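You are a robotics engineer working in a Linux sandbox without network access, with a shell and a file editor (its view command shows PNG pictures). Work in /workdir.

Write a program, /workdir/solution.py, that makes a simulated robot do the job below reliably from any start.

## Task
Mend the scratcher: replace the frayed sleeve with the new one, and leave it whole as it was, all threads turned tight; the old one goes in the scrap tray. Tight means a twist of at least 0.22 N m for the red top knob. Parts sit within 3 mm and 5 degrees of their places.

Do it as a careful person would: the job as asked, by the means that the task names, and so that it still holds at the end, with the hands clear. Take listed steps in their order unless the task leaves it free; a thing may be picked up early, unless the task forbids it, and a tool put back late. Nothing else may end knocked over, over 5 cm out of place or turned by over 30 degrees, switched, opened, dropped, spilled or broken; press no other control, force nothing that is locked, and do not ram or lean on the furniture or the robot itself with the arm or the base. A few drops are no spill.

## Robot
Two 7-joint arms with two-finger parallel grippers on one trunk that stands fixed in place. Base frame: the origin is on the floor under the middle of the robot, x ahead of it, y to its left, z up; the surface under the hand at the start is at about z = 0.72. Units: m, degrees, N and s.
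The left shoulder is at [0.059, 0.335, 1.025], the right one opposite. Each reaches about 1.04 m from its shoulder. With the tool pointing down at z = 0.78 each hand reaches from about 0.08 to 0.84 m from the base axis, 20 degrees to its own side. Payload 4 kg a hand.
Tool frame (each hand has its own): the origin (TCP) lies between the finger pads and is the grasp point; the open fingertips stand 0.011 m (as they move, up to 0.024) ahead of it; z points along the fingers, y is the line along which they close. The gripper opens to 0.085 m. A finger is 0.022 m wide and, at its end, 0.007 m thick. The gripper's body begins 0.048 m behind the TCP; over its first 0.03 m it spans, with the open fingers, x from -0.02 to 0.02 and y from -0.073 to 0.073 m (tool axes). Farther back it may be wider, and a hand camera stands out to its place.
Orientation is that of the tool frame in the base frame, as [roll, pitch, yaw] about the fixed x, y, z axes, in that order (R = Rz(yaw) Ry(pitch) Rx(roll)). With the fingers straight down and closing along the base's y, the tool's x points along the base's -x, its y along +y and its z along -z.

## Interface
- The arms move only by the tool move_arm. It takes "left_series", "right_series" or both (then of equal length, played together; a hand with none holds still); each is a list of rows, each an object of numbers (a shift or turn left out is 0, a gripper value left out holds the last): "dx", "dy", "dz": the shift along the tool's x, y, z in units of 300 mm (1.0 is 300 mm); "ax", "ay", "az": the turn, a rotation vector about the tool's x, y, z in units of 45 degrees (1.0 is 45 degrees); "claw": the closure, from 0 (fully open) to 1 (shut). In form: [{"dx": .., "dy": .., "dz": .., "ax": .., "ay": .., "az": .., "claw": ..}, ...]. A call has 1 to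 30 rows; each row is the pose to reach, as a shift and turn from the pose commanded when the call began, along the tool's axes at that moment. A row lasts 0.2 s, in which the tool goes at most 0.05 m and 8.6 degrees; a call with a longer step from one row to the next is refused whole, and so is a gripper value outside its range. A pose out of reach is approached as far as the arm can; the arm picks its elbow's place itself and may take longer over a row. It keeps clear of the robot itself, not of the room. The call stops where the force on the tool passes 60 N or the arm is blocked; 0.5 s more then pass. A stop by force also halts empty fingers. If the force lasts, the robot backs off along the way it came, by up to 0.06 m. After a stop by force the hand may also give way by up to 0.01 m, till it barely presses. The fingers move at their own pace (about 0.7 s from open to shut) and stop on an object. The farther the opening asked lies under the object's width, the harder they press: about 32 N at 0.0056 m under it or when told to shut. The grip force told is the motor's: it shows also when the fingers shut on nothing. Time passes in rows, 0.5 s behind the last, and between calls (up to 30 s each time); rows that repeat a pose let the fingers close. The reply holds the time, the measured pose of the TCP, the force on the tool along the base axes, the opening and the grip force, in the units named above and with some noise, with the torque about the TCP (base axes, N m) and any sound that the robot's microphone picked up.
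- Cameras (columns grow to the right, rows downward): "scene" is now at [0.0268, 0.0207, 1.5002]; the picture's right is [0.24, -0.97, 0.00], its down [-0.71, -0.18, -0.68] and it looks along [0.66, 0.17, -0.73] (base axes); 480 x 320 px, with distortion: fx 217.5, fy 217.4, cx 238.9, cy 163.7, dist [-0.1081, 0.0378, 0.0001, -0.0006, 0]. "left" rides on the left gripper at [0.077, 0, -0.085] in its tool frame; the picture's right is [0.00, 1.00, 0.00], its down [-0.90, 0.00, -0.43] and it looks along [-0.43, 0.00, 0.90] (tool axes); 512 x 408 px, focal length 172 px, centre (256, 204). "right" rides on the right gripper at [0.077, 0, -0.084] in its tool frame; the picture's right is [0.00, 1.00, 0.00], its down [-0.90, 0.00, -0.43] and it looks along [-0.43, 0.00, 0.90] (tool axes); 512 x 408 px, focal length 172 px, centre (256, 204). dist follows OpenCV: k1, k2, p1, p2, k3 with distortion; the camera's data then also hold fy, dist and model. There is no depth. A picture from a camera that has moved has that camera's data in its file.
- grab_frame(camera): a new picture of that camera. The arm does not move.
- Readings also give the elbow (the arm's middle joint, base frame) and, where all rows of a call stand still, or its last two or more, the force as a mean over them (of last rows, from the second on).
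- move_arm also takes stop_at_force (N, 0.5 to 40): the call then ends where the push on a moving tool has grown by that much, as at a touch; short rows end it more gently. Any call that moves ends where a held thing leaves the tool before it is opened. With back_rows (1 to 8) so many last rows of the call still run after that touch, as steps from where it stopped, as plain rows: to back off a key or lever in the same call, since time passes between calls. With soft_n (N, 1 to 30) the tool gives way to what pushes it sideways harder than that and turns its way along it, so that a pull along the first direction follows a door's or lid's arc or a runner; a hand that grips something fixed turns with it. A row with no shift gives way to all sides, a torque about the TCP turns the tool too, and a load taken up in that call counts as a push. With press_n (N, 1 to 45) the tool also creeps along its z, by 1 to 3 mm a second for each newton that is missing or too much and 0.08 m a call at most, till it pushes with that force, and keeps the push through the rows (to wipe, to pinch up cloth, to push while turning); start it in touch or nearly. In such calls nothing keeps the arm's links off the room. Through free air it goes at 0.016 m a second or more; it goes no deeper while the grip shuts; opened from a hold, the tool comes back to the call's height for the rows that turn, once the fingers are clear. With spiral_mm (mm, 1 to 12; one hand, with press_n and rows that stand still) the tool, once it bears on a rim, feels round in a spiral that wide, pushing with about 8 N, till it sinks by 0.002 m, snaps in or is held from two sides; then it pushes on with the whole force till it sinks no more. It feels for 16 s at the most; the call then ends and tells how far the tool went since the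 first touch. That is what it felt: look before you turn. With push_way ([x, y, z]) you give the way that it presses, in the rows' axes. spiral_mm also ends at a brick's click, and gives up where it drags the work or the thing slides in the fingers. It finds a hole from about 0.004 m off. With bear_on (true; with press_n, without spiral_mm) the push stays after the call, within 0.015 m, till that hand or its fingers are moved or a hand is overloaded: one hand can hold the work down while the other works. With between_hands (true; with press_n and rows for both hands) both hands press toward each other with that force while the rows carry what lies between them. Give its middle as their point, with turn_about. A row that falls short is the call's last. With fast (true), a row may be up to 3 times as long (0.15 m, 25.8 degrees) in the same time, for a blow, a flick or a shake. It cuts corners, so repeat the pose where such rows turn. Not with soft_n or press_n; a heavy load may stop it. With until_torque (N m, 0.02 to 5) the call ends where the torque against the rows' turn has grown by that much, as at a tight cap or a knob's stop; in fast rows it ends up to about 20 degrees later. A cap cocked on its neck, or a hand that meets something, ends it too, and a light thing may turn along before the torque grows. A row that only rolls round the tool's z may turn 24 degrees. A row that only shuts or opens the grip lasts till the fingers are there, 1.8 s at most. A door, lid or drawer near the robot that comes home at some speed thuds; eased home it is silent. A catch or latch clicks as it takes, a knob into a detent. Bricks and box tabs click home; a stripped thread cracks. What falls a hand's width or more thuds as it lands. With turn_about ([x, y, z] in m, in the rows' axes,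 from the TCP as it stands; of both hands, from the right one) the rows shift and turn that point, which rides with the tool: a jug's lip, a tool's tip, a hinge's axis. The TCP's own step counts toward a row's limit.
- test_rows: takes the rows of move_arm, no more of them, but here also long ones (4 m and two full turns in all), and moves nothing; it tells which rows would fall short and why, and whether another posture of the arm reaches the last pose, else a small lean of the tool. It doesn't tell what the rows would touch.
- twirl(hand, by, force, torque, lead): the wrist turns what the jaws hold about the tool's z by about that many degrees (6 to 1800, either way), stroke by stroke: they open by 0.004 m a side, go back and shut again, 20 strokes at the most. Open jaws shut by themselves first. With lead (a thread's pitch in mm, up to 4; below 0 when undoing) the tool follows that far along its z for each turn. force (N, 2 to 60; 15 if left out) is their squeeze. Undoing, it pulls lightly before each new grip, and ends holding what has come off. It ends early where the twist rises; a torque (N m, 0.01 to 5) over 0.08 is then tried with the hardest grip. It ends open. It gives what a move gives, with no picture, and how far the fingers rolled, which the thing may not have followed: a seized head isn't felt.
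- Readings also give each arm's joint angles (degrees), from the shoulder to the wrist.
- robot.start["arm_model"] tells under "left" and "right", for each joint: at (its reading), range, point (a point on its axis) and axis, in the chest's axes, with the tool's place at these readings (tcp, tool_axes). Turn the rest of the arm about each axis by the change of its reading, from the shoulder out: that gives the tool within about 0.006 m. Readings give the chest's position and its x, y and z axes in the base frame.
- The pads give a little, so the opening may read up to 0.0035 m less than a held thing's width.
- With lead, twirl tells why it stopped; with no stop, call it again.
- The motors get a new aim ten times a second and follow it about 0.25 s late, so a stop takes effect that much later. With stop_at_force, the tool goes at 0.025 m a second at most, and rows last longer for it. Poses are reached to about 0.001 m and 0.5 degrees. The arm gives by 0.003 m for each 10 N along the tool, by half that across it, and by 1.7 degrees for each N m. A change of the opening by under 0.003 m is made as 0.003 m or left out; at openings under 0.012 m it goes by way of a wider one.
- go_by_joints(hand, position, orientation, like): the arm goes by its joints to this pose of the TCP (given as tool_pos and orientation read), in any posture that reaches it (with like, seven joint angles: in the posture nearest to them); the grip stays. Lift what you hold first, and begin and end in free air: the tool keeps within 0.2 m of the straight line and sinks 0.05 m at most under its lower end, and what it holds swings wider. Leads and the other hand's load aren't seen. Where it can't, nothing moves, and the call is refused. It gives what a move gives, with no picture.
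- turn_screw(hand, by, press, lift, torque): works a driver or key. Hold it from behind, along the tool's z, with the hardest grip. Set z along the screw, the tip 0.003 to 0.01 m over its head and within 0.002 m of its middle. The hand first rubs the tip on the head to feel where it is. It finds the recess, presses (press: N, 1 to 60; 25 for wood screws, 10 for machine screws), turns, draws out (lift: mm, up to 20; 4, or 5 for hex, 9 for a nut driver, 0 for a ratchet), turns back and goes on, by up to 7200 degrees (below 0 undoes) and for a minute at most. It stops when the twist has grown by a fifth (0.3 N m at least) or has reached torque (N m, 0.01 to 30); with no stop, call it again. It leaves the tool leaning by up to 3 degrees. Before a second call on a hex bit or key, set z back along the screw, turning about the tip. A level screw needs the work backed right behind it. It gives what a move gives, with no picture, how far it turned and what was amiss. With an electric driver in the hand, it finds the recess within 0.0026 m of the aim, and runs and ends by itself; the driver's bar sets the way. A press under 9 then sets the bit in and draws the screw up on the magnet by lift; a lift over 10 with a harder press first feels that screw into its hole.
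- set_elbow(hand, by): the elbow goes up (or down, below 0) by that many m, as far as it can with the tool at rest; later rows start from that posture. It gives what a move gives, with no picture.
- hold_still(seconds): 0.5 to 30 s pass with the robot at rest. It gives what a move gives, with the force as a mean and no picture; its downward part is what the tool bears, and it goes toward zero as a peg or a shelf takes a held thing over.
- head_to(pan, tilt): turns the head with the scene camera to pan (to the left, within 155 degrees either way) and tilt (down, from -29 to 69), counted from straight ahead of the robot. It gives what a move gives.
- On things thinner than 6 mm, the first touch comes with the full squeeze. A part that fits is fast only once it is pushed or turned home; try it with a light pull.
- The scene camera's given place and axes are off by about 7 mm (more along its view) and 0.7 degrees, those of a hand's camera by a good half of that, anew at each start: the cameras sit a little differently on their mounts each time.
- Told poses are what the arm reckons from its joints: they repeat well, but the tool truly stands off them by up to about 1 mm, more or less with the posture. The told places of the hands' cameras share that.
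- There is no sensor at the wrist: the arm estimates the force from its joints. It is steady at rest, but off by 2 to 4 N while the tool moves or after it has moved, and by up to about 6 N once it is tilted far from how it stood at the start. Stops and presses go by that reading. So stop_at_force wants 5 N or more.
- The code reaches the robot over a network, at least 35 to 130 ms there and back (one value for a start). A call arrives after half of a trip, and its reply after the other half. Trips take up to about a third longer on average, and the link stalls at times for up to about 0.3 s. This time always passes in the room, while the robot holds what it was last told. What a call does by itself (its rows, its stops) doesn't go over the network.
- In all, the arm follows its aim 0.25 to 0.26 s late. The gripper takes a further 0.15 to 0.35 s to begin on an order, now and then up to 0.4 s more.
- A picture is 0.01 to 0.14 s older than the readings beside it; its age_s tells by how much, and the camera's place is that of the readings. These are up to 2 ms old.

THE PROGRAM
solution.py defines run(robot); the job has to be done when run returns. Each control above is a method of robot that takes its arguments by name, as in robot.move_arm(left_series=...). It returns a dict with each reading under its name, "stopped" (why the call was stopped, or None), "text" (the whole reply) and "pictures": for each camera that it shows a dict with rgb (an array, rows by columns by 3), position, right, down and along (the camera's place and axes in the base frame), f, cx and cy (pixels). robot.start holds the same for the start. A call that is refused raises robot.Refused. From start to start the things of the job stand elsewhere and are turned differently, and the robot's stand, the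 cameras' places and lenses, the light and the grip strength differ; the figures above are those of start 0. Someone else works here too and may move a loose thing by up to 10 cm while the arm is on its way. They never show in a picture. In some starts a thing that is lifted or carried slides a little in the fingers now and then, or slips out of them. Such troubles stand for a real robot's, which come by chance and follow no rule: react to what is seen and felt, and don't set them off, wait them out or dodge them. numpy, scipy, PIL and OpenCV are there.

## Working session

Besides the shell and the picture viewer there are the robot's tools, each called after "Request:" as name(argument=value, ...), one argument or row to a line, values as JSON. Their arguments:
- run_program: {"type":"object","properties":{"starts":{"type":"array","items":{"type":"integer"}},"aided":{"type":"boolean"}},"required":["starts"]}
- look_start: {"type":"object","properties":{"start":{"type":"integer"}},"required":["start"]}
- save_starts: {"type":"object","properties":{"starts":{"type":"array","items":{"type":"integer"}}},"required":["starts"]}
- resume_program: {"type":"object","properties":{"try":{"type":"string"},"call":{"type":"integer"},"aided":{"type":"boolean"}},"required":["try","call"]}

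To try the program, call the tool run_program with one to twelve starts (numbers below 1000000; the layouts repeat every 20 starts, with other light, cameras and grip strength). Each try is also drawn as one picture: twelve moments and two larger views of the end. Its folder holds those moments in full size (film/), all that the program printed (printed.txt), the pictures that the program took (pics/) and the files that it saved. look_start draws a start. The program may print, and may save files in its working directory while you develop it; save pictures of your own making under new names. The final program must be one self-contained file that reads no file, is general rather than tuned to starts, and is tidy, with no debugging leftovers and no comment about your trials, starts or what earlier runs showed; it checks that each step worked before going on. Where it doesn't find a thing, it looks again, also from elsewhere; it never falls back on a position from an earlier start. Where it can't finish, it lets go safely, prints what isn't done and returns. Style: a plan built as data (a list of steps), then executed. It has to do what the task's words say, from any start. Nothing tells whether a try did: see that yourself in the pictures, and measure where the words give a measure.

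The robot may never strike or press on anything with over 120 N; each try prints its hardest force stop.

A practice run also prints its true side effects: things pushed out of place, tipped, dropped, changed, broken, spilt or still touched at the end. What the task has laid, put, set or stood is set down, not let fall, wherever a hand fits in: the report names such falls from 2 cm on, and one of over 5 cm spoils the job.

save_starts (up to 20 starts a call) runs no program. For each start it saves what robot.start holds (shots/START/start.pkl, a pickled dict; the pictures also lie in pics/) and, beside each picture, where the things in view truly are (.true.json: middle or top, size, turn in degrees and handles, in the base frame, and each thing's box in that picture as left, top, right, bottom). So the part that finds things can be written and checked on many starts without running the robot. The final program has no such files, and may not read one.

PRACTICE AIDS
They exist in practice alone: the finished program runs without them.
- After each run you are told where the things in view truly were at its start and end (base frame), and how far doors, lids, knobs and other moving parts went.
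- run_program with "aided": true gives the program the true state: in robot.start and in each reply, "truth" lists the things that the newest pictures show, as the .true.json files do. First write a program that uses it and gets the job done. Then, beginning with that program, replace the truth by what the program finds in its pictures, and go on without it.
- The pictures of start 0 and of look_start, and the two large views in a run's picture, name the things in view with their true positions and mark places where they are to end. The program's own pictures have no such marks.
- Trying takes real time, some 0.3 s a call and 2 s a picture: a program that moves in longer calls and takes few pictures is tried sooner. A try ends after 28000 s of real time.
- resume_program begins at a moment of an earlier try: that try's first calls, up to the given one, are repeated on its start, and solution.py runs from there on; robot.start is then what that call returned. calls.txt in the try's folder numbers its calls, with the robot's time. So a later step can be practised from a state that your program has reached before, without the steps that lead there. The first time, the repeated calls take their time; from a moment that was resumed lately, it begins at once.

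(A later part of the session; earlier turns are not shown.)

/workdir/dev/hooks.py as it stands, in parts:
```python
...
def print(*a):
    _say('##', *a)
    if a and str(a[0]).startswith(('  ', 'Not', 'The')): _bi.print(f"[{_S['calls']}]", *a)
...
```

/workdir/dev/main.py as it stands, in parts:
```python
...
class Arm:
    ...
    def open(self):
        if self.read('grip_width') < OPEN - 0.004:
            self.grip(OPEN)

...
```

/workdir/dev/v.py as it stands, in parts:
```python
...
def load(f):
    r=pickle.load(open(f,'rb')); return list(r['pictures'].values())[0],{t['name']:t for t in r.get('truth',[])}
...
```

```bash
cd /workdir && for s in 2 3; do echo == $s; sed -n '/screw the knob on/,$p' runs/017_start$s/log.txt | grep -E '##|see (load|plate|knob)' | cut -c1-150 | tr '\n' ';' | sed 's/\[[0-9]* [0-9]*s\] ## //g' ; echo; done; sed -n '/screw the knob on/,$p' runs/017_start3/log.txt | awk -F'[][ ]' '$2>=305 && $2<=392' | cut -c1-200
```

```text
== 2
screw the knob on tight;[223 510s]  see knob_pose red knob (1.3 0.5 -0.4) -0.13 lean 35/0 h 65;[225 514s]  see plate hand (0.7 0.8) 0.82 0.74;  the red knob slipped out of the right hand;[236 538s]  see plate head (5.6 1.9) 0.75 0.76;[246 554s]  see knob_pose red knob (1.4 0.4 -1.9) 0.03 lean 172/180 h -50;[263 592s]  see knob_pose red knob NONE;[273 609s]  see knob_pose red knob (-2.5 0.9 -2.4) -0.20 lean 130/123 h -23;[290 649s]  see knob_pose red knob (-2.0 1.3 -0.9) -0.11 lean 49/58 h -27;[302 681s]  see plate hand (0.6 0.2) 0.80 0.66;[311 701s]  see load red knob change (0.4 0.5 0.2) err (0.3 0.4 0.5) lean 0.4 true 1;[313 702s]  see plate head (5.5 1.8) 0.76 0.73;[317 706s]  see load red knob change (1.3 -0.5 2.4) err (1.1 -0.1 0.1) lean 0.2 true 0;[319 724s]  see load red knob change (-0.7 -0.2 -1.9) err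 (0.2 0.5 0.2) lean 0.2 true 0;twist 0.0 0;twist -0.07 320;twist -0.04 640;twist -0.01 960;twist -0.12 1280;twist 0.26 1600;nip -0.1;nip -0.05;nip -0.13;nip -0.12;[385 870s]  see plate hand (0.4 0.1) 0.73 0.70;  the knob is not tight yet;[386 870s]  see plate head (5.4 1.6) 0.78 0.76;[388 871s]  see plate hand (0.4 0.0) 0.73 0.70;[390 873s]  see plate hand (0.3 -0.2) 0.74 0.62;twist 0.0 0;twist -0.07 320;twist -0.18 640;twist 0.15 960;twist 0.12 1280;twist 0.1 1600;twist 0.21 1920;nip -0.23;nip -0.2;nip 0.12;nip -0.15;[458 1024s]  see plate hand (0.6 0.8) 0.76 0.71;  the knob is not tight yet;[459 1024s]  see plate head (6.0 2.6) 0.80 0.76;[461 1025s]  see plate hand (0.3 0.6) 0.76 0.72;[463 1028s]  see plate hand (0.5 0.0) 0.77 0.60;twist 0.27 0;nip 0.16;nip -0.29;nip 0.03;nip 0.17;[495 1081s]  see plate hand (-0.1 0.4) 0.75 0.69;  the knob is not tight yet;[496 1081s]  see plate head (5.6 2.4) 0.79 0.78;[498 1082s]  see plate hand (-0.3 0.5) 0.76 0.67;[500 1085s]  see plate hand (-0.1 0.0) 0.76 0.54;twist 0.37 0;[511 1105s]  see plate hand (0.9 0.4) 0.75 0.65;take the hands away;The scratcher is mended.;
== 3
screw the knob on tight;[235 504s]  see knob_pose red knob (-0.1 -1.2 -0.9) -0.16 lean 48/0 h -153;[237 508s]  see plate hand (-1.0 -0.7) 0.83 0.60;[246 526s]  see load red knob change (0.7 -0.2 0.4) err (0.1 -0.0 0.1) lean 0.1 true 0;[248 527s]  see plate head (2.5 17.5) 0.78 0.77;[252 531s]  see load red knob change (0.1 -0.8 -0.4) err (0.4 -0.3 -0.1) lean 0.3 true 0;twist 0.02 0;twist -0.04 320;twist -0.01 640;twist -0.04 960;twist -0.03 1280;twist 0.14 1600;twist -0.07 1920;twist 0.14 2240;twist 0.12 2560;twist 0.22 2880;nip 0.02;nip 0.02;nip 0.02;nip -0.03;[342 730s]  see plate hand (-1.1 -0.7) 0.75 0.70;  the knob is not tight yet;[343 730s]  see plate head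 (3.1 16.9) 0.77 0.77;[345 731s]  see plate hand (-1.0 -0.6) 0.75 0.74;[347 733s]  see plate hand (-1.3 -0.9) 0.75 0.53;twist 0.17 0;twist 0.07 320;twist 0.18 640;nip 0.03;nip 0.05;nip 0.13;nip 0.14;[391 814s]  see plate hand (-1.6 -0.6) 0.77 0.59;  the knob is not tight yet;[392 814s]  see plate head (3.1 17.1) 0.78 0.79;[394 815s]  see plate hand (-1.4 -0.5) 0.77 0.66;[396 817s]  see plate hand (-1.2 -0.7) 0.78 0.52;twist 0.33 0;nip -0.16;nip -0.29;nip 0.1;nip 0.0;[428 868s]  see plate hand (-0.8 -0.3) 0.76 0.79;  the knob is not tight yet;[429 868s]  see plate head (3.4 17.3) 0.77 0.78;[431 869s]  see plate hand (-1.0 -0.3) 0.76 0.81;[433 872s]  see plate hand (-1.3 -0.5) 0.76 0.51;twist 0.24 0;nip -0.19;nip -0.04;nip 0.04;nip -0.13;[465 923s]  see plate hand (-1.2 -0.2) 0.74 0.81;  the knob is not tight yet;[466 923s]  see plate head (3.6 17.3) 0.76 0.80;[468 924s]  see plate hand (-1.2 -0.3) 0.74 0.66;[470 926s]  see plate hand (-1.3 -0.4) 0.74 0.53;twist 0.07 0;twist -0.03 320;twist -0.06 640;twist -0.03 960;twist -0.06 1280;twist -0.06 1600;twist 0.0 1920;twist -0.05 2240;twist -0.05 2560;twist -0.06 2880;nip -0.02;nip -0.02;nip 0.08;nip 0.17;[556 1113s]  see plate hand (-0.2 0.1) 0.85 0.76;  the knob is not tight yet;[557 1113s]  see plate head (4.6 16.4) 0.86 0.75;Not done: screw the knob on tight; take the hands away.;
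[305 663s] ## twist 0.14 2240
[306 668s]  mv _call2 r 14 [0.5504, -0.1053, 0.9348] F [1.4, -1.5, 0.8] Tz -0.12 w 0.0648 0.2 J [-7, 57, -75, 75, 54, 86, 124] ez 1.26  
[307 669s]  mv _call2 r 1 [0.5503, -0.1052, 0.9344] F [1.1, -0.4, 0.1] Tz -0.12 w 0.0473 18.7 J [-7, 57, -74, 75, 54, 86, 124] ez 1.26  
[308 675s]  mv _call2 r 14 [0.55, -0.1051, 0.9346] F [2.1, -0.7, 0.8] Tz 0.25 w 0.0473 17.5 J [59, 53, 75, 78, -51, 86, -122] ez 1.27  
[310 677s]  mv _call2 r 1 [0.5499, -0.1055, 0.9344] F [0.8, -0.6, -0.2] Tz -0.02 w 0.0644 0.0 J [59, 53, 75, 78, -51, 86, -123] ez 1.27  
[311 678s] ## twist 0.12 2560
[312 683s]  mv _call2 r 14 [0.5503, -0.1048, 0.9345] F [0.9, -1.1, 0.8] Tz -0.07 w 0.0644 0.0 J [-6, 53, -68, 75, 49, 82, 126] ez 1.28  
[313 685s]  mv _call2 r 1 [0.5503, -0.1051, 0.9342] F [1.0, -0.3, 0.7] Tz -0.02 w 0.0476 18.4 J [-6, 53, -68, 75, 49, 82, 126] ez 1.28  
[314 690s]  mv _call2 r 14 [0.5502, -0.1049, 0.9348] F [1.1, -0.8, 2.7] Tz 0.02 w 0.0473 16.5 J [60, 54, 77, 78, -52, 86, -122] ez 1.27  
[316 693s]  mv _call2 r 1 [0.5503, -0.1049, 0.9337] F [1.6, -0.4, 2.1] Tz -0.16 w 0.0639 0.0 J [60, 54, 77, 78, -52, 86, -122] ez 1.27  
[317 694s] ## twist 0.22 2880
[318 699s]  mv _call2 r 14 [0.5512, -0.1051, 0.9347] F [0.3, -1.5, -0.5] Tz -0.15 w 0.0639 0.0 J [-7, 57, -75, 75, 55, 86, 123] ez 1.26  
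[319 701s]  mv _call2 r 1 [0.5503, -0.105, 0.9342] F [1.9, 0.2, 1.0] Tz 0.22 w 0.0476 28.5 J [-7, 57, -75, 75, 54, 86, 123] ez 1.26  
[320 705s]  mv _call2 r 17 [0.55, -0.1051, 0.9341] F [1.3, 0.3, 1.1] Tz -0.15 w 0.0461 25.3 J [-6, 55, -72, 75, 52, 84, 110] ez 1.27 stopped in row 11 (right hand): the torque grew by the amount asked
[322 707s]  mv _call2 r 1 [0.55, -0.1051, 0.9341] F [1.4, -0.6, 1.1] Tz 0.04 w 0.0639 0.0 J [-6, 55, -72, 75, 52, 84, 110] ez 1.27  
[323 708s] ## nip 0.02
[324 710s]  mv _call2 r 1 [0.55, -0.1051, 0.9342] F [1.5, -0.3, 2.2] Tz 0.06 w 0.0461 28.1 J [-7, 55, -72, 75, 52, 84, 110] ez 1.27  
[325 711s]  mv _call2 r 17 [0.5501, -0.1051, 0.9341] F [0.8, 0.4, 0.7] Tz -0.19 w 0.0464 27.6 J [-6, 55, -72, 75, 52, 84, 110] ez 1.27 stopped in row 3 (right hand): the torque grew by the amount aske
[327 713s]  mv _call2 r 1 [0.5501, -0.1051, 0.9341] F [1.1, 0.0, 0.8] Tz 0.02 w 0.0639 0.0 J [-6, 55, -72, 75, 52, 84, 110] ez 1.27  
[328 714s] ## nip 0.02
[329 716s]  mv _call2 r 1 [0.5501, -0.1051, 0.9342] F [1.9, 1.1, 0.8] Tz 0.05 w 0.0461 27.8 J [-6, 55, -72, 75, 52, 84, 110] ez 1.27  
[330 717s]  mv _call2 r 17 [0.5501, -0.1051, 0.9341] F [0.8, 0.8, 0.5] Tz -0.18 w 0.0464 28.8 J [-6, 55, -71, 75, 52, 84, 110] ez 1.27 stopped in row 2 (right hand): the torque grew by the amount aske
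[332 719s]  mv _call2 r 1 [0.5501, -0.1051, 0.9341] F [0.9, 0.2, 0.9] Tz 0.01 w 0.0639 0.0 J [-6, 55, -71, 75, 52, 84, 110] ez 1.27  
[333 720s] ## nip 0.02
[334 722s]  mv _call2 r 1 [0.5502, -0.1051, 0.9341] F [1.0, 0.4, 0.8] Tz 0.15 w 0.0461 27.8 J [-6, 55, -71, 75, 52, 84, 110] ez 1.27  
[335 723s]  mv _call2 r 17 [0.5501, -0.1051, 0.9341] F [0.7, 0.4, 0.4] Tz -0.07 w 0.0464 28.5 J [-6, 55, -71, 75, 51, 84, 110] ez 1.27 stopped in row 2 (right hand): the torque grew by the amount aske
[337 725s]  mv _call2 r 1 [0.5501, -0.1051, 0.9341] F [0.7, -0.3, 0.3] Tz 0.01 w 0.0639 0.0 J [-6, 55, -71, 75, 52, 84, 110] ez 1.27  
[338 726s] ## nip -0.03
[339 728s]  mv _call2 r 4 [0.5501, -0.1045, 0.9342] F [1.6, -0.7, 0.7] Tz -0.22 w 0.0639 0.1 J [23, 36, -2, 76, 2, 68, 50] ez 1.36  
[340 729s]  mv _call2 r 1 [0.5502, -0.1053, 0.9341] F [1.3, -0.4, 0.6] Tz -0.23 w 0.0852 0.0 J [23, 36, -3, 76, 2, 68, 50] ez 1.36  
[341 730s]  mv _call2 r 2 [0.5494, -0.1055, 0.9764] F [1.3, -0.4, -0.3] Tz -0.07 w 0.0852 0.0 J [23, 34, -3, 72, 2, 74, 50] ez 1.37  
[342 730s]  see find_ball red knob (0.1 -0.7 -0.7) 1.00 lean 0/0 h 0
[342 730s]  see plate hand (-1.1 -0.7) 0.75 0.70
[342 730s] ##   the knob is not tight yet
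[343 730s]  see plate head (3.1 16.9) 0.77 0.77
[344 731s]  mv _call2 r 1 [0.5495, -0.1054, 0.9768] F [2.0, -0.6, -0.6] Tz -0.08 w 0.0852 0.1 J [23, 34, -3, 72, 2, 74, 50] ez 1.37  
[345 731s]  see find_ball red knob (0.1 -0.6 -0.3) 1.00 lean 0/0 h 0
[345 731s]  see plate hand (-1.0 -0.6) 0.75 0.74
[346 733s]  mv _call2 r 5 [0.5505, -0.1061, 0.9353] F [1.0, -0.9, 2.6] Tz -0.06 w 0.0852 0.1 J [23, 36, -3, 76, 2, 68, 50] ez 1.36  
[347 733s]  see find_ball red knob (0.2 -0.6 -0.7) 1.00 lean 0/0 h 0
[347 733s]  see plate hand (-1.3 -0.9) 0.75 0.53
[348 734s]  mv _call2 r 1 [0.5504, -0.1061, 0.9352] F [1.0, -1.0, 2.6] Tz -0.06 w 0.0639 0.0 J [23, 36, -3, 76, 2, 68, 50] ez 1.36  
[349 737s]  mv _call2 r 5 [0.5508, -0.1059, 0.9344] F [1.0, -0.6, 0.9] Tz -0.07 w 0.0639 0.0 J [-8, 61, -83, 75, 60, 91, 120] ez 1.23  
[350 738s]  mv _call2 r 1 [0.5507, -0.1051, 0.9348] F [1.2, 1.9, -0.7] Tz -0.05 w 0.0476 18.1 J [-8, 61, -82, 75, 60, 91, 120] ez 1.23  
[351 743s]  mv _call2 r 14 [0.5499, -0.1048, 0.9354] F [0.0, -0.9, 0.3] Tz 0.22 w 0.0467 13.9 J [58, 51, 70, 78, -47, 83, -125] ez 1.29  
[353 745s]  mv _call2 r 1 [0.5503, -0.1055, 0.9347] F [1.6, -0.3, -0.2] Tz -0.05 w 0.0639 0.0 J [58, 51, 70, 78, -47, 83, -125] ez 1.29  
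[354 746s] ## twist 0.17 0
[355 752s]  mv _call2 r 14 [0.5506, -0.1055, 0.9347] F [1.2, -1.0, 1.9] Tz -0.11 w 0.0639 0.0 J [-7, 56, -73, 75, 53, 85, 124] ez 1.27  
[356 753s]  mv _call2 r 1 [0.5507, -0.105, 0.9346] F [2.6, 1.9, 1.5] Tz -0.04 w 0.0476 18.3 J [-7, 56, -73, 75, 52, 85, 124] ez 1.27  
[357 758s]  mv _call2 r 14 [0.5501, -0.1049, 0.9351] F [-0.9, -0.7, 0.4] Tz 0.29 w 0.0467 14.1 J [58, 50, 70, 78, -47, 83, -125] ez 1.29  
[359 760s]  mv _call2 r 1 [0.5499, -0.1061, 0.9353] F [2.3, -0.9, -0.1] Tz 0.02 w 0.0639 0.0 J [58, 50, 70, 78, -47, 83, -125] ez 1.29  
[360 761s] ## twist 0.07 320
[361 766s]  mv _call2 r 14 [0.5507, -0.1061, 0.9355] F [1.4, -1.2, 0.9] Tz -0.08 w 0.0639 0.1 J [-7, 57, -75, 75, 54, 86, 124] ez 1.26  
[362 768s]  mv _call2 r 1 [0.5503, -0.1051, 0.9354] F [1.9, -1.5, 1.0] Tz -0.13 w 0.0476 18.4 J [-7, 56, -74, 75, 54, 86, 123] ez 1.26  
[363 774s]  mv _call2 r 14 [0.5499, -0.1047, 0.9356] F [0.1, 2.3, 2.4] Tz 0.14 w 0.0467 15.1 J [59, 53, 75, 78, -51, 86, -122] ez 1.27  
[365 776s]  mv _call2 r 1 [0.5499, -0.1058, 0.9346] F [1.3, -0.3, 1.5] Tz -0.08 w 0.0636 0.2 J [59, 53, 75, 78, -51, 86, -123] ez 1.27  
[366 777s] ## twist 0.18 640
[367 782s]  mv _call2 r 14 [0.5506, -0.106, 0.9358] F [0.0, -0.7, -0.1] Tz -0.06 w 0.0636 0.1 J [-6, 53, -68, 75, 48, 82, 127] ez 1.28  
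[368 784s]  mv _call2 r 1 [0.5504, -0.1049, 0.9349] F [1.6, 0.9, 1.1] Tz 0.05 w 0.0476 28.5 J [-6, 53, -68, 75, 48, 82, 127] ez 1.28  
[369 788s]  mv _call2 r 17 [0.5502, -0.1052, 0.9348] F [0.8, -1.4, 0.2] Tz 0.0 w 0.0464 25.7 J [-5, 51, -64, 75, 45, 80, 110] ez 1.29 stopped in row 15 (right hand): the torque grew by the amount aske
[371 791s]  mv _call2 r 1 [0.5502, -0.1052, 0.9347] F [1.1, -1.8, 0.7] Tz 0.01 w 0.0644 0.2 J [-5, 51, -64, 75, 45, 80, 110] ez 1.29  
[372 792s] ## nip 0.03
[373 794s]  mv _call2 r 1 [0.5502, -0.1051, 0.9348] F [0.5, -2.7, 1.6] Tz -0.02 w 0.0464 27.7 J [-5, 51, -64, 75, 45, 80, 110] ez 1.29  
[374 794s]  mv _call2 r 17 [0.5502, -0.1052, 0.9347] F [2.2, 0.3, 1.6] Tz -0.04 w 0.0464 28.6 J [-5, 51, -63, 75, 45, 80, 110] ez 1.29 stopped in row 2 (right hand): the torque grew by the amount aske
[376 797s]  mv _call2 r 1 [0.5502, -0.1052, 0.9347] F [1.7, 0.2, 0.7] Tz -0.04 w 0.0644 0.0 J [-5, 51, -63, 75, 45, 80, 110] ez 1.29  
[377 798s] ## nip 0.05
[378 800s]  mv _call2 r 1 [0.5502, -0.1052, 0.9348] F [1.7, 0.2, 0.8] Tz 0.1 w 0.0464 28.0 J [-5, 51, -64, 75, 45, 80, 110] ez 1.29  
[379 801s]  mv _call2 r 17 [0.5502, -0.1051, 0.9347] F [0.6, -1.0, 0.5] Tz -0.13 w 0.0464 28.8 J [-5, 51, -63, 75, 45, 80, 110] ez 1.29 stopped in row 2 (right hand): the torque grew by the amount ask
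[381 803s]  mv _call2 r 1 [0.5502, -0.1052, 0.9347] F [1.1, -0.5, 0.5] Tz -0.09 w 0.0644 0.1 J [-5, 51, -63, 75, 45, 80, 110] ez 1.29  
[382 804s] ## nip 0.13
[383 806s]  mv _call2 r 1 [0.5502, -0.1051, 0.9348] F [1.3, -0.9, 2.0] Tz -0.01 w 0.0464 28.0 J [-5, 51, -63, 75, 45, 80, 110] ez 1.29  
[384 807s]  mv _call2 r 17 [0.5501, -0.1051, 0.9347] F [0.7, -0.9, 2.3] Tz -0.06 w 0.0464 28.4 J [-5, 51, -63, 75, 45, 80, 110] ez 1.29 stopped in row 2 (right hand): the torque grew by the amount ask
[386 809s]  mv _call2 r 1 [0.5501, -0.1051, 0.9347] F [0.5, -0.9, 1.3] Tz -0.06 w 0.0644 0.0 J [-5, 51, -63, 75, 45, 80, 110] ez 1.29  
[387 810s] ## nip 0.14
[388 812s]  mv _call2 r 4 [0.55, -0.1044, 0.9347] F [1.4, -0.5, 0.3] Tz -0.11 w 0.0644 0.0 J [28, 36, 5, 77, -3, 67, 54] ez 1.36  
[389 813s]  mv _call2 r 1 [0.55, -0.1055, 0.9347] F [1.0, -1.2, -0.1] Tz -0.13 w 0.0852 0.1 J [27, 36, 5, 77, -3, 67, 54] ez 1.36  
[390 814s]  mv _call2 r 2 [0.55, -0.1055, 0.9765] F [1.2, -0.6, 0.0] Tz -0.08 w 0.0852 0.1 J [27, 34, 5, 72, -3, 74, 54] ez 1.37  
[391 814s]  see find_ball red knob (-0.2 -0.5 -0.9) 1.00 lean 0/0 h 0
[391 814s]  see plate hand (-1.6 -0.6) 0.77 0.59
[391 814s] ##   the knob is not tight yet
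[392 814s]  see plate head (3.1 17.1) 0.78 0.79
```

```bash
cd /workdir && grep -n -i -E 'heard|crack|sound' runs/017_start*/log.txt | cut -c1-260 | head -20; awk -F'[][ ]' '$2>=440 && $2<=500' runs/017_start3/log.txt | cut -c1-180; awk -F'[][ ]' '$2>=535' runs/017_start3/log.txt | cut -c1-180; head -c 600 runs/017_start3/calls.txt; ls runs/017_start3 | grep -v pkl
```

```text
[440 886s] ## twist 0.24 0
[441 891s]  mv _call2 r 14 [0.5501, -0.1062, 0.9355] F [-0.1, -1.7, 1.4] Tz -0.08 w 0.0644 0.0 J [-7, 54, -71, 75, 50, 84, 126] ez 1.27  
[442 893s]  mv _call2 r 1 [0.5503, -0.1059, 0.9351] F [2.4, -0.9, 1.8] Tz -0.01 w 0.0476 27.9 J [-7, 54, -70, 75, 50, 84, 126] ez 1.27  
[443 894s]  mv _call2 r 17 [0.5502, -0.1059, 0.9351] F [1.0, -1.5, 1.4] Tz -0.39 w 0.0476 28.2 J [-6, 54, -70, 75, 50, 83, 125] ez 1.27 stopped in row 3 (right hand): the torque gr
[445 896s]  mv _call2 r 1 [0.5502, -0.1059, 0.935] F [1.5, -1.6, 1.5] Tz -0.09 w 0.0644 0.1 J [-6, 54, -70, 75, 50, 84, 125] ez 1.27  
[446 897s] ## nip -0.19
[447 899s]  mv _call2 r 1 [0.5502, -0.1059, 0.9352] F [1.6, -1.9, 1.5] Tz -0.09 w 0.0476 28.6 J [-6, 54, -70, 75, 50, 84, 125] ez 1.27  
[448 904s]  mv _call2 r 17 [0.5497, -0.1059, 0.9349] F [0.6, -2.2, 2.4] Tz -0.17 w 0.0464 25.9 J [-6, 52, -66, 75, 47, 81, 108] ez 1.29 stopped in row 15 (right hand): the torque g
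[450 906s]  mv _call2 r 1 [0.5497, -0.1059, 0.9349] F [1.1, -1.5, 1.3] Tz -0.1 w 0.0644 0.0 J [-6, 52, -66, 75, 47, 81, 108] ez 1.29  
[451 907s] ## nip -0.04
[452 909s]  mv _call2 r 1 [0.5497, -0.1059, 0.935] F [1.0, -2.1, 1.2] Tz 0.02 w 0.0464 28.1 J [-6, 52, -66, 75, 47, 81, 108] ez 1.29  
[453 910s]  mv _call2 r 17 [0.5496, -0.1059, 0.9349] F [2.1, 0.3, 0.8] Tz -0.28 w 0.0464 27.5 J [-6, 52, -66, 75, 46, 81, 108] ez 1.29 stopped in row 3 (right hand): the torque gre
[455 912s]  mv _call2 r 1 [0.5496, -0.1059, 0.9349] F [2.0, -0.4, 0.8] Tz -0.13 w 0.0644 0.1 J [-6, 52, -66, 75, 46, 81, 108] ez 1.29  
[456 913s] ## nip 0.04
[457 915s]  mv _call2 r 1 [0.5497, -0.1059, 0.935] F [2.1, -0.8, 2.3] Tz -0.09 w 0.0464 28.6 J [-6, 52, -66, 75, 46, 81, 108] ez 1.29  
[458 916s]  mv _call2 r 17 [0.5496, -0.1059, 0.9349] F [1.9, 0.0, 1.5] Tz -0.24 w 0.0464 28.3 J [-6, 52, -66, 75, 46, 81, 108] ez 1.29 stopped in row 3 (right hand): the torque gre
[460 918s]  mv _call2 r 1 [0.5496, -0.1059, 0.9348] F [2.2, -0.2, 1.4] Tz -0.14 w 0.0644 0.1 J [-6, 52, -66, 75, 46, 81, 108] ez 1.29  
[461 919s] ## nip -0.13
[462 921s]  mv _call2 r 4 [0.5498, -0.1059, 0.9349] F [1.5, -0.7, 0.5] Tz -0.05 w 0.0644 0.0 J [26, 36, 3, 77, -2, 67, 54] ez 1.37  
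[463 922s]  mv _call2 r 1 [0.5495, -0.1057, 0.935] F [2.0, -0.6, 1.2] Tz -0.08 w 0.0852 0.1 J [26, 36, 3, 77, -2, 67, 54] ez 1.37  
[464 923s]  mv _call2 r 2 [0.5499, -0.1064, 0.9768] F [0.9, -0.3, 1.0] Tz -0.04 w 0.0852 0.0 J [26, 34, 3, 72, -2, 74, 53] ez 1.37  
[465 923s]  see find_ball red knob (-0.2 -0.2 -0.3) 1.00 lean 0/0 h 0
[465 923s]  see plate hand (-1.2 -0.2) 0.74 0.81
[465 923s] ##   the knob is not tight yet
[466 923s]  see plate head (3.6 17.3) 0.76 0.80
[467 924s]  mv _call2 r 1 [0.5498, -0.1063, 0.9766] F [0.4, -0.4, 0.9] Tz -0.05 w 0.0852 0.0 J [26, 34, 3, 72, -2, 74, 53] ez 1.37  
[468 924s]  see find_ball red knob (0.2 -0.3 -0.4) 1.00 lean 0/0 h 0
[468 924s]  see plate hand (-1.2 -0.3) 0.74 0.66
[469 926s]  mv _call2 r 5 [0.5502, -0.1064, 0.9352] F [0.7, -0.9, 2.1] Tz -0.09 w 0.0852 0.0 J [26, 36, 2, 76, -2, 68, 53] ez 1.36  
[470 926s]  see find_ball red knob (0.2 -0.3 -0.6) 1.00 lean 0/0 h 0
[470 926s]  see plate hand (-1.3 -0.4) 0.74 0.53
[471 928s]  mv _call2 r 1 [0.55, -0.1064, 0.9351] F [1.2, -0.2, 2.2] Tz -0.07 w 0.0639 0.0 J [26, 36, 2, 77, -2, 67, 53] ez 1.37  
[472 930s]  mv _call2 r 5 [0.5506, -0.107, 0.9344] F [1.2, -0.7, 1.0] Tz -0.14 w 0.0639 0.1 J [-8, 60, -80, 75, 58, 89, 121] ez 1.24  
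[473 931s]  mv _call2 r 1 [0.5501, -0.1058, 0.9353] F [1.3, 2.9, 1.6] Tz 0.08 w 0.0476 19.1 J [-8, 60, -80, 75, 58, 89, 121] ez 1.24  
[474 937s]  mv _call2 r 14 [0.5502, -0.1055, 0.936] F [2.2, 2.0, 3.4] Tz -0.03 w 0.0461 15.2 J [60, 55, 78, 78, -53, 88, -121] ez 1.26  
[476 939s]  mv _call2 r 1 [0.5501, -0.1065, 0.935] F [0.3, 0.6, 2.5] Tz -0.13 w 0.0644 0.1 J [60, 55, 78, 78, -53, 88, -122] ez 1.26  
[477 940s] ## twist 0.07 0
[478 945s]  mv _call2 r 14 [0.5502, -0.1068, 0.9349] F [0.7, -0.1, 1.8] Tz -0.01 w 0.0644 0.1 J [-7, 54, -70, 75, 50, 83, 126] ez 1.28  
[479 946s]  mv _call2 r 1 [0.5498, -0.1057, 0.9354] F [0.6, -0.7, 1.3] Tz 0.06 w 0.0476 18.2 J [-6, 54, -70, 75, 50, 83, 125] ez 1.28  
[480 952s]  mv _call2 r 14 [0.5501, -0.1057, 0.9362] F [0.2, -1.1, 2.8] Tz -0.03 w 0.0461 15.6 J [60, 56, 80, 78, -54, 89, -121] ez 1.26  
[482 955s]  mv _call2 r 1 [0.5502, -0.106, 0.9349] F [1.3, -0.4, 2.3] Tz 0.04 w 0.0644 0.0 J [60, 56, 80, 78, -54, 88, -121] ez 1.26  
[483 956s] ## twist -0.03 320
[484 961s]  mv _call2 r 14 [0.5506, -0.1063, 0.9352] F [0.4, -0.3, 0.7] Tz -0.02 w 0.0644 0.1 J [-7, 57, -75, 75, 55, 87, 123] ez 1.26  
[485 962s]  mv _call2 r 1 [0.5506, -0.1059, 0.9355] F [0.5, 0.1, 0.2] Tz 0.02 w 0.0473 17.8 J [-7, 57, -75, 75, 54, 86, 123] ez 1.26  
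[486 968s]  mv _call2 r 14 [0.5502, -0.1059, 0.9361] F [-0.1, -1.1, 2.7] Tz -0.1 w 0.0464 15.2 J [59, 52, 73, 78, -49, 84, -124] ez 1.28  
[488 970s]  mv _call2 r 1 [0.5502, -0.106, 0.935] F [1.5, -0.5, 3.0] Tz -0.05 w 0.0644 0.0 J [59, 52, 73, 78, -49, 84, -124] ez 1.28  
[489 972s] ## twist -0.06 640
[490 977s]  mv _call2 r 14 [0.5506, -0.1065, 0.9356] F [0.3, -0.7, 1.6] Tz 0.05 w 0.0644 0.1 J [-8, 58, -77, 75, 56, 88, 122] ez 1.25  
[491 978s]  mv _call2 r 1 [0.5499, -0.1059, 0.9356] F [0.5, -1.0, 1.3] Tz 0.07 w 0.0473 18.2 J [-8, 58, -77, 75, 56, 87, 122] ez 1.25  
[492 984s]  mv _call2 r 14 [0.5502, -0.1062, 0.9359] F [-0.5, -0.7, 3.1] Tz -0.15 w 0.0464 15.6 J [60, 54, 76, 78, -51, 86, -122] ez 1.27  
[494 986s]  mv _call2 r 1 [0.5503, -0.1063, 0.9348] F [0.1, -0.3, 1.7] Tz -0.14 w 0.0644 0.1 J [60, 54, 76, 78, -52, 86, -122] ez 1.27  
[495 987s] ## twist -0.03 960
[496 992s]  mv _call2 r 14 [0.5507, -0.1065, 0.9358] F [1.2, 0.1, 1.7] Tz -0.14 w 0.0644 0.1 J [-8, 58, -78, 75, 56, 87, 122] ez 1.25  
[497 994s]  mv _call2 r 1 [0.5505, -0.1063, 0.9355] F [0.2, -1.0, 0.6] Tz -0.12 w 0.0473 18.1 J [-8, 58, -77, 75, 56, 88, 122] ez 1.25  
[498 1000s]  mv _call2 r 14 [0.5503, -0.106, 0.936] F [0.5, -2.0, 3.3] Tz -0.15 w 0.0464 16.8 J [60, 53, 76, 78, -51, 86, -123] ez 1.27  
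[500 1002s]  mv _call2 r 1 [0.5503, -0.106, 0.9349] F [1.5, -0.9, 0.8] Tz -0.08 w 0.0644 0.0 J [59, 53, 76, 78, -51, 86, -122] ez 1.27  
[536 1090s]  mv _call2 r 1 [0.55, -0.1067, 0.9357] F [1.1, -0.6, 0.4] Tz -0.06 w 0.0644 0.1 J [-6, 53, -68, 75, 49, 82, 126] ez 1.28  
[537 1090s] ## nip -0.02
[538 1092s]  mv _call2 r 1 [0.55, -0.1067, 0.9358] F [1.3, -0.3, 0.8] Tz 0.05 w 0.0467 28.0 J [-6, 53, -68, 75, 49, 82, 126] ez 1.28  
[539 1093s]  mv _call2 r 17 [0.5499, -0.1067, 0.9357] F [1.0, -0.2, 1.1] Tz -0.1 w 0.0467 27.9 J [-6, 53, -68, 75, 48, 82, 125] ez 1.28 stopped in row 3 (right hand): the torque gr
[541 1096s]  mv _call2 r 1 [0.5499, -0.1067, 0.9357] F [0.9, -0.9, 1.2] Tz -0.01 w 0.0644 0.1 J [-6, 53, -68, 75, 48, 82, 126] ez 1.28  
[542 1097s] ## nip -0.02
[543 1098s]  mv _call2 r 1 [0.5499, -0.1067, 0.9358] F [1.1, -0.7, 1.6] Tz 0.08 w 0.0467 27.5 J [-6, 53, -68, 75, 48, 82, 126] ez 1.28  
[544 1100s]  mv _call2 r 17 [0.5498, -0.1067, 0.9357] F [1.1, -0.2, 0.3] Tz -0.1 w 0.0467 28.6 J [-6, 53, -67, 75, 48, 82, 125] ez 1.28 stopped in row 2 (right hand): the torque gr
[546 1102s]  mv _call2 r 1 [0.5498, -0.1067, 0.9357] F [0.7, -0.9, 0.3] Tz 0.01 w 0.0644 0.1 J [-6, 53, -67, 75, 48, 82, 126] ez 1.28  
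[547 1103s] ## nip 0.08
[548 1105s]  mv _call2 r 1 [0.5498, -0.1067, 0.9358] F [1.1, -0.8, 0.3] Tz 0.2 w 0.0467 27.7 J [-6, 53, -67, 75, 48, 82, 126] ez 1.28  
[549 1106s]  mv _call2 r 17 [0.5498, -0.1067, 0.9357] F [0.4, 0.9, 1.0] Tz -0.09 w 0.0467 28.4 J [-6, 53, -67, 75, 48, 82, 125] ez 1.29 stopped in row 2 (right hand): the torque gr
[551 1108s]  mv _call2 r 1 [0.5498, -0.1067, 0.9357] F [0.2, 0.3, 1.0] Tz -0.04 w 0.0644 0.0 J [-6, 53, -67, 75, 48, 82, 126] ez 1.28  
[552 1109s] ## nip 0.17
[553 1111s]  mv _call2 r 5 [0.5498, -0.1067, 0.9362] F [1.1, -0.8, 2.0] Tz -0.06 w 0.0644 0.1 J [35, 36, 18, 77, -11, 68, 60] ez 1.36  
[554 1112s]  mv _call2 r 1 [0.55, -0.1064, 0.936] F [1.2, -2.2, 1.1] Tz -0.09 w 0.0852 0.2 J [35, 36, 18, 77, -11, 68, 60] ez 1.36  
[555 1113s]  mv _call2 r 2 [0.5493, -0.1065, 0.9776] F [0.9, -0.4, -0.1] Tz -0.14 w 0.0852 0.1 J [35, 34, 18, 72, -10, 75, 59] ez 1.37  
[556 1113s]  see find_ball red knob (0.8 -0.0 -0.4) 1.00 lean 0/0 h 0
[556 1113s]  see plate hand (-0.2 0.1) 0.85 0.76
[556 1113s] ##   the knob is not tight yet
[557 1113s]  see plate head (4.6 16.4) 0.86 0.75
[558 1116s]  mv _call2 r 11 [0.4506, -0.4207, 1.0797] F [2.5, -1.6, -0.3] Tz 0.06 w 0.0852 0.1 J [-5, 7, 30, 100, -30, 73, 89] ez 1.44  
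[558 1116s] ## Not done: screw the knob on tight; take the hands away.
1 3.5 s go_by_joints
2 7.5 s go_by_joints
3 8.8 s head_to
4 8.8 s grab_frame
5 12.4 s move_arm
6 12.4 s grab_frame
7 14.4 s move_arm
8 14.4 s grab_frame
9 19.4 s move_arm
10 19.4 s grab_frame
11 25.4 s move_arm
12 25.4 s grab_frame
13 29.6 s move_arm
14 29.6 s grab_frame
15 33.2 s move_arm
16 33.2 s grab_frame
17 37.8 s move_arm
18 38.9 s move_arm
19 39.0 s grab_frame
20 43.6 s move_arm
21 43.6 s grab_frame
22 46.2 s move_arm
23 46.2 s grab_frame
24 47.4 s move_arm
25 47.4 s grab_frame
26 51.0 s move_arm
27 51.0 s grab_frame
28 57.0 s move_arm
29 57.1 s grab_frame
30 60.7 s move_arm
31 60.7 s calls.txt
film
film.png
log.txt
pics
printed.txt
solution.py
```

```bash
cd /workdir && cat > dev/turns.py <<'E'
import sys,glob,pickle
for f in sorted(glob.glob(f'runs/{sys.argv[1]}/p0*.pkl')):
    k=int(f[-8:-4])
    if k<int(sys.argv[2]): continue
    r=pickle.load(open(f,'rb')); T={t['name']:t for t in r['truth']}
    print(k,[(n[:9],T[n].get('turn'),T[n].get('centre')) for n in ('scratcher base','red top knob') if n in T])
print(T.get('red top knob'))
E
python3 dev/turns.py 017_start3 245; python3 dev/turns.py 017_start2 315; cat runs/017_start3/printed.txt | tail -3
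```

```text
246 [('scratcher', None, [0.552, -0.104, 0.822]), ('red top k', None, [0.551, -0.104, 0.955])]
248 [('scratcher', None, [0.552, -0.104, 0.822]), ('red top k', None, [0.55, -0.104, 0.951])]
252 [('scratcher', None, [0.552, -0.104, 0.822]), ('red top k', None, [0.552, -0.104, 0.939])]
342 [('scratcher', None, [0.55, -0.105, 0.822]), ('red top k', None, [0.55, -0.105, 0.932])]
343 [('scratcher', None, [0.55, -0.105, 0.822]), ('red top k', None, [0.55, -0.105, 0.932])]
345 [('scratcher', None, [0.55, -0.105, 0.822]), ('red top k', None, [0.55, -0.105, 0.932])]
347 [('scratcher', None, [0.55, -0.105, 0.822]), ('red top k', None, [0.55, -0.105, 0.932])]
391 [('scratcher', None, [0.55, -0.105, 0.822]), ('red top k', None, [0.55, -0.105, 0.932])]
392 [('scratcher', None, [0.55, -0.105, 0.822]), ('red top k', None, [0.55, -0.105, 0.932])]
394 [('scratcher', None, [0.55, -0.105, 0.822]), ('red top k', None, [0.55, -0.105, 0.932])]
396 [('scratcher', None, [0.55, -0.105, 0.822]), ('red top k', None, [0.55, -0.105, 0.932])]
428 [('scratcher', None, [0.55, -0.106, 0.822]), ('red top k', None, [0.55, -0.106, 0.932])]
429 [('scratcher', None, [0.55, -0.106, 0.822]), ('red top k', None, [0.55, -0.106, 0.932])]
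431 [('scratcher', None, [0.55, -0.106, 0.822]), ('red top k', None, [0.55, -0.106, 0.932])]
433 [('scratcher', None, [0.55, -0.106, 0.822]), ('red top k', None, [0.55, -0.106, 0.932])]
465 [('scratcher', None, [0.55, -0.106, 0.822]), ('red top k', None, [0.55, -0.106, 0.932])]
466 [('scratcher', None, [0.55, -0.106, 0.822]), ('red top k', None, [0.55, -0.106, 0.932])]
468 [('scratcher', None, [0.55, -0.106, 0.822]), ('red top k', None, [0.55, -0.106, 0.932])]
470 [('scratcher', None, [0.55, -0.106, 0.822]), ('red top k', None, [0.55, -0.106, 0.932])]
556 [('scratcher', None, [0.55, -0.107, 0.822]), ('red top k', None, [0.55, -0.107, 0.932])]
557 [('scratcher', None, [0.55, -0.107, 0.822]), ('red top k', None, [0.55, -0.107, 0.932])]
{'name': 'red top knob', 'centre': [0.55, -0.107, 0.932], 'size': [0.048, 0.048, 0.039], 'yaw': -66.0, 'tilt': 0, 'foot_top_z': [0.912, 0.951]}
317 [('scratcher', None, [0.594, -0.037, 0.822]), ('red top k', None, [0.595, -0.037, 0.944])]
319 [('scratcher', None, [0.594, -0.037, 0.822]), ('red top k', None, [0.594, -0.038, 0.939])]
385 [('scratcher', None, [0.594, -0.037, 0.822]), ('red top k', None, [0.594, -0.037, 0.932])]
386 [('scratcher', None, [0.594, -0.037, 0.822]), ('red top k', None, [0.594, -0.037, 0.932])]
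388 [('scratcher', None, [0.594, -0.037, 0.822]), ('red top k', None, [0.594, -0.037, 0.932])]
390 [('scratcher', None, [0.594, -0.037, 0.822]), ('red top k', None, [0.594, -0.037, 0.932])]
458 [('scratcher', None, [0.594, -0.037, 0.822]), ('red top k', None, [0.594, -0.037, 0.932])]
459 [('scratcher', None, [0.594, -0.037, 0.822]), ('red top k', None, [0.594, -0.037, 0.932])]
461 [('scratcher', None, [0.594, -0.037, 0.822]), ('red top k', None, [0.594, -0.037, 0.932])]
463 [('scratcher', None, [0.594, -0.037, 0.822]), ('red top k', None, [0.594, -0.037, 0.932])]
495 [('scratcher', None, [0.594, -0.037, 0.822]), ('red top k', None, [0.594, -0.037, 0.932])]
496 [('scratcher', None, [0.594, -0.037, 0.822]), ('red top k', None, [0.594, -0.037, 0.932])]
498 [('scratcher', None, [0.594, -0.037, 0.822]), ('red top k', None, [0.594, -0.037, 0.932])]
500 [('scratcher', None, [0.594, -0.037, 0.822]), ('red top k', None, [0.594, -0.037, 0.932])]
511 [('scratcher', None, [0.593, -0.037, 0.822]), ('red top k', None, [0.593, -0.037, 0.932])]
{'name': 'red top knob', 'centre': [0.593, -0.037, 0.932], 'size': [0.048, 0.048, 0.039], 'yaw': 168.0, 'tilt': 0, 'foot_top_z': [0.912, 0.951]}
[465]   the knob is not tight yet
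[556]   the knob is not tight yet
[558] Not done: screw the knob on tight; take the hands away.
```

```bash
cd /workdir && cat > dev/turns.py <<'E'
import sys,glob,pickle
last=None
for f in sorted(glob.glob(f'runs/{sys.argv[1]}/p0*.pkl')):
    k=int(f[-8:-4])
    if k<int(sys.argv[2]): continue
    r=pickle.load(open(f,'rb')); T={t['name']:t for t in r['truth']}
    row=[(n[:4],T[n].get('yaw')) for n in ('scratcher base','red top knob','blue sleeve','new sleeve') if n in T]
    if row!=last: print(k,row)
    last=row
E
python3 dev/turns.py 017_start3 0; echo;  python3 dev/turns.py 017_start2 315; echo; python3 dev/turns.py 017_start0 200
```

```text
4 [('scra', -76.0), ('red ', -76.0), ('blue', -76.0), ('new ', 134.0)]
88 [('scra', -76.0), ('red ', -97.0), ('blue', -76.0), ('new ', 134.0)]
105 [('scra', -76.0), ('red ', -97.0), ('blue', -37.0), ('new ', 134.0)]
173 [('scra', -76.0), ('red ', -97.0), ('blue', -37.0), ('new ', 158.0)]
175 [('scra', -76.0), ('red ', -97.0), ('blue', -37.0), ('new ', 157.0)]
220 [('scra', -76.0), ('red ', -97.0), ('blue', -48.0), ('new ', 157.0)]
246 [('scra', -76.0), ('red ', -77.0), ('blue', -48.0), ('new ', 157.0)]
252 [('scra', -76.0), ('red ', -22.0), ('blue', -48.0), ('new ', 157.0)]
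342 [('scra', -79.0), ('red ', -53.0), ('blue', -51.0), ('new ', 154.0)]
391 [('scra', -81.0), ('red ', -56.0), ('blue', -53.0), ('new ', 152.0)]
428 [('scra', -81.0), ('red ', -57.0), ('blue', -53.0), ('new ', 152.0)]
465 [('scra', -82.0), ('red ', -58.0), ('blue', -54.0), ('new ', 151.0)]
556 [('scra', -89.0), ('red ', -66.0), ('blue', -61.0), ('new ', 144.0)]

317 [('scra', -147.0), ('red ', -149.0), ('blue', -152.0), ('new ', -123.0)]
319 [('scra', -147.0), ('red ', -150.0), ('blue', -152.0), ('new ', -123.0)]
385 [('scra', -147.0), ('red ', 179.0), ('blue', -161.0), ('new ', -128.0)]
458 [('scra', -150.0), ('red ', 169.0), ('blue', -164.0), ('new ', -131.0)]
495 [('scra', -151.0), ('red ', 169.0), ('blue', -164.0), ('new ', -132.0)]
511 [('scra', -151.0), ('red ', 168.0), ('blue', -165.0), ('new ', -132.0)]

200 [('scra', -96.0), ('red ', -85.0), ('blue', -98.0), ('new ', 30.0)]
207 [('scra', -96.0), ('red ', -88.0), ('blue', -98.0), ('new ', 30.0)]
209 [('scra', -96.0), ('red ', -87.0), ('blue', -98.0), ('new ', 30.0)]
213 [('scra', -96.0), ('red ', 14.0), ('blue', -98.0), ('new ', 30.0)]
270 [('scra', -96.0), ('red ', -19.0), ('blue', -98.0), ('new ', 30.0)]
```

```bash
cd /workdir && awk -F'[][ ]' '$2>=348 && $2<=385' runs/017_start2/log.txt | cut -c1-200 | sed 's/mv _call2//; s/J \[.*ez [0-9.]*//'; echo; awk -F'[][ ]' '$2>=312 && $2<=324' runs/017_start2/log.txt | cut -c1-400 | sed 's/mv _call2//; s/J \[.*ez [0-9.]*//'
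```

```text
[348 801s] ## twist -0.01 960
[349 806s]   r 14 [0.5936, -0.0381, 0.9352] F [0.0, 1.0, -0.3] Tz 0.06 w 0.0644 0.1   
[350 808s]   r 1 [0.5933, -0.0373, 0.9349] F [-0.1, 2.2, -0.6] Tz 0.11 w 0.0472 17.2   
[351 813s]   r 14 [0.5936, -0.0375, 0.9338] F [4.3, 0.3, -0.8] Tz 0.02 w 0.0468 21.0   
[353 816s]   r 1 [0.5926, -0.0375, 0.9339] F [1.3, 0.4, 0.4] Tz 0.13 w 0.0641 0.0   
[354 817s] ## twist -0.12 1280
[355 822s]   r 14 [0.5928, -0.0376, 0.9334] F [-1.1, 1.0, -0.5] Tz 0.32 w 0.0641 0.1   
[356 823s]   r 1 [0.5927, -0.0376, 0.9343] F [-0.8, 0.4, 0.8] Tz 0.33 w 0.0468 20.7   
[357 829s]   r 14 [0.5929, -0.0382, 0.9336] F [-1.0, -1.5, 2.5] Tz 0.38 w 0.0464 19.3   
[359 831s]   r 1 [0.5928, -0.0374, 0.9327] F [1.3, 2.2, 1.3] Tz -0.05 w 0.0644 0.0   
[360 832s] ## twist 0.26 1600
[361 838s]   r 14 [0.5931, -0.0382, 0.9323] F [0.6, 1.8, -0.9] Tz 0.21 w 0.0644 0.1   
[362 840s]   r 1 [0.5927, -0.0376, 0.9338] F [-0.2, -1.2, 5.0] Tz 0.03 w 0.0475 42.7   
[363 843s]   r 17 [0.5927, -0.0374, 0.9338] F [1.4, 0.5, 0.6] Tz 0.02 w 0.0475 43.2  stopped in row 7 (right hand): the torque grew by the amount asked;
[365 845s]   r 1 [0.5927, -0.0375, 0.9338] F [1.9, 0.8, -1.1] Tz 0.13 w 0.0641 0.2   
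[366 846s] ## nip -0.1
[367 848s]   r 1 [0.5927, -0.0374, 0.9339] F [1.4, -0.1, -0.1] Tz -0.07 w 0.0475 43.0   
[368 849s]   r 17 [0.5926, -0.0374, 0.9338] F [-0.1, -0.8, 0.3] Tz -0.29 w 0.0475 42.9  stopped in row 2 (right hand): the torque grew by the amount ask
[370 851s]   r 1 [0.5926, -0.0374, 0.9338] F [1.1, 0.3, 0.0] Tz 0.09 w 0.0641 0.1   
[371 852s] ## nip -0.05
[372 854s]   r 1 [0.5926, -0.0375, 0.9339] F [1.6, 0.6, 0.2] Tz 0.32 w 0.0475 43.3   
[373 855s]   r 17 [0.5924, -0.0374, 0.9338] F [0.4, -0.3, 0.5] Tz -0.49 w 0.0475 43.5  stopped in row 3 (right hand): the torque grew by the amount aske
[375 858s]   r 1 [0.5925, -0.0374, 0.9338] F [1.4, 0.9, -0.5] Tz 0.03 w 0.0641 0.1   
[376 859s] ## nip -0.13
[377 860s]   r 1 [0.5924, -0.0375, 0.9339] F [0.8, -0.3, 0.7] Tz -0.19 w 0.0475 43.1   
[378 862s]   r 17 [0.5918, -0.0375, 0.9339] F [0.8, 1.3, -2.1] Tz -0.09 w 0.0475 43.4  stopped in row 3 (right hand): the torque grew by the amount aske
[380 864s]   r 1 [0.5918, -0.0375, 0.9339] F [1.4, 1.4, -2.1] Tz 0.05 w 0.0641 0.0   
[381 865s] ## nip -0.12
[382 867s]   r 5 [0.5917, -0.0371, 0.9344] F [1.3, 0.8, 0.5] Tz 0.1 w 0.0641 0.1   
[383 868s]   r 1 [0.5926, -0.0376, 0.9338] F [1.3, 2.6, 0.2] Tz 0.12 w 0.0851 0.0   
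[384 870s]   r 2 [0.592, -0.0378, 0.9759] F [0.5, 0.8, 0.8] Tz 0.03 w 0.0851 0.0   
[385 870s]  see find_ball red knob (0.5 -0.5 -0.2) 1.00 lean 0/0 h 0
[385 870s]  see plate hand (0.4 0.1) 0.73 0.70
[385 870s] ##   the knob is not tight yet

[312 702s]   r 1 [0.5935, -0.0376, 0.9544] F [-0.9, 0.1, 0.4] Tz 0.19 w 0.0468 42.9    load err (-0.1 -0.0 0.4) tilt 1 est 0.3
[313 702s]  see plate head (5.5 1.8) 0.76 0.73
[314 704s]   r 3 [0.5943, -0.0369, 0.9551] F [2.3, 1.1, -0.6] Tz -0.02 w 0.0468 42.4    load err (0.0 0.8 0.1) tilt 0 est 0.3
[315 705s]   r 1 [0.5951, -0.0367, 0.9546] F [1.6, 2.3, -0.3] Tz -0.03 w 0.0468 42.9    load err (-0.2 1.0 -0.4) tilt 0 est 0.2
[316 706s]   r 7 [0.5951, -0.0373, 0.9456] F [0.6, 1.6, 0.0] Tz 0.01 w 0.0468 42.1  stopped in row 4 (right hand): the force on the tool changed by as much as was asked; the   load err (-0.2 0.4 -0.4) tilt 0 est 0.2
[317 706s]  see find_ball red knob (1.1 -0.1 0.1) 0.92 lean 0/0 h 0
[317 706s]  see load red knob change (1.3 -0.5 2.4) err (1.1 -0.1 0.1) lean 0.2 true 0
[318 724s]   r 3 [0.5939, -0.0376, 0.9426] F [3.7, 0.4, 6.8] Tz 0.08 w 0.0464 41.7   the right tool went since the first touch: [-0.0007, -0.0004, -0.0001]  load err (0.9 0.6 2.1) tilt 0 est 0.2
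[319 724s]  see find_ball red knob (0.2 0.5 0.2) 0.93 lean 0/0 h 0
[319 724s]  see load red knob change (-0.7 -0.2 -1.9) err (0.2 0.5 0.2) lean 0.2 true 0
[320 725s]   r 1 [0.5939, -0.0375, 0.9426] F [3.8, 0.6, 6.6] Tz 0.08 w 0.0464 41.7   
[321 732s]   r 11 [0.5942, -0.0368, 0.9418] F [4.0, 2.3, 2.1] Tz 0.01 w 0.0464 41.7   
[323 735s]   r 1 [0.5942, -0.0368, 0.9418] F [0.9, 1.2, -0.4] Tz -0.01 w 0.0641 0.0   
```

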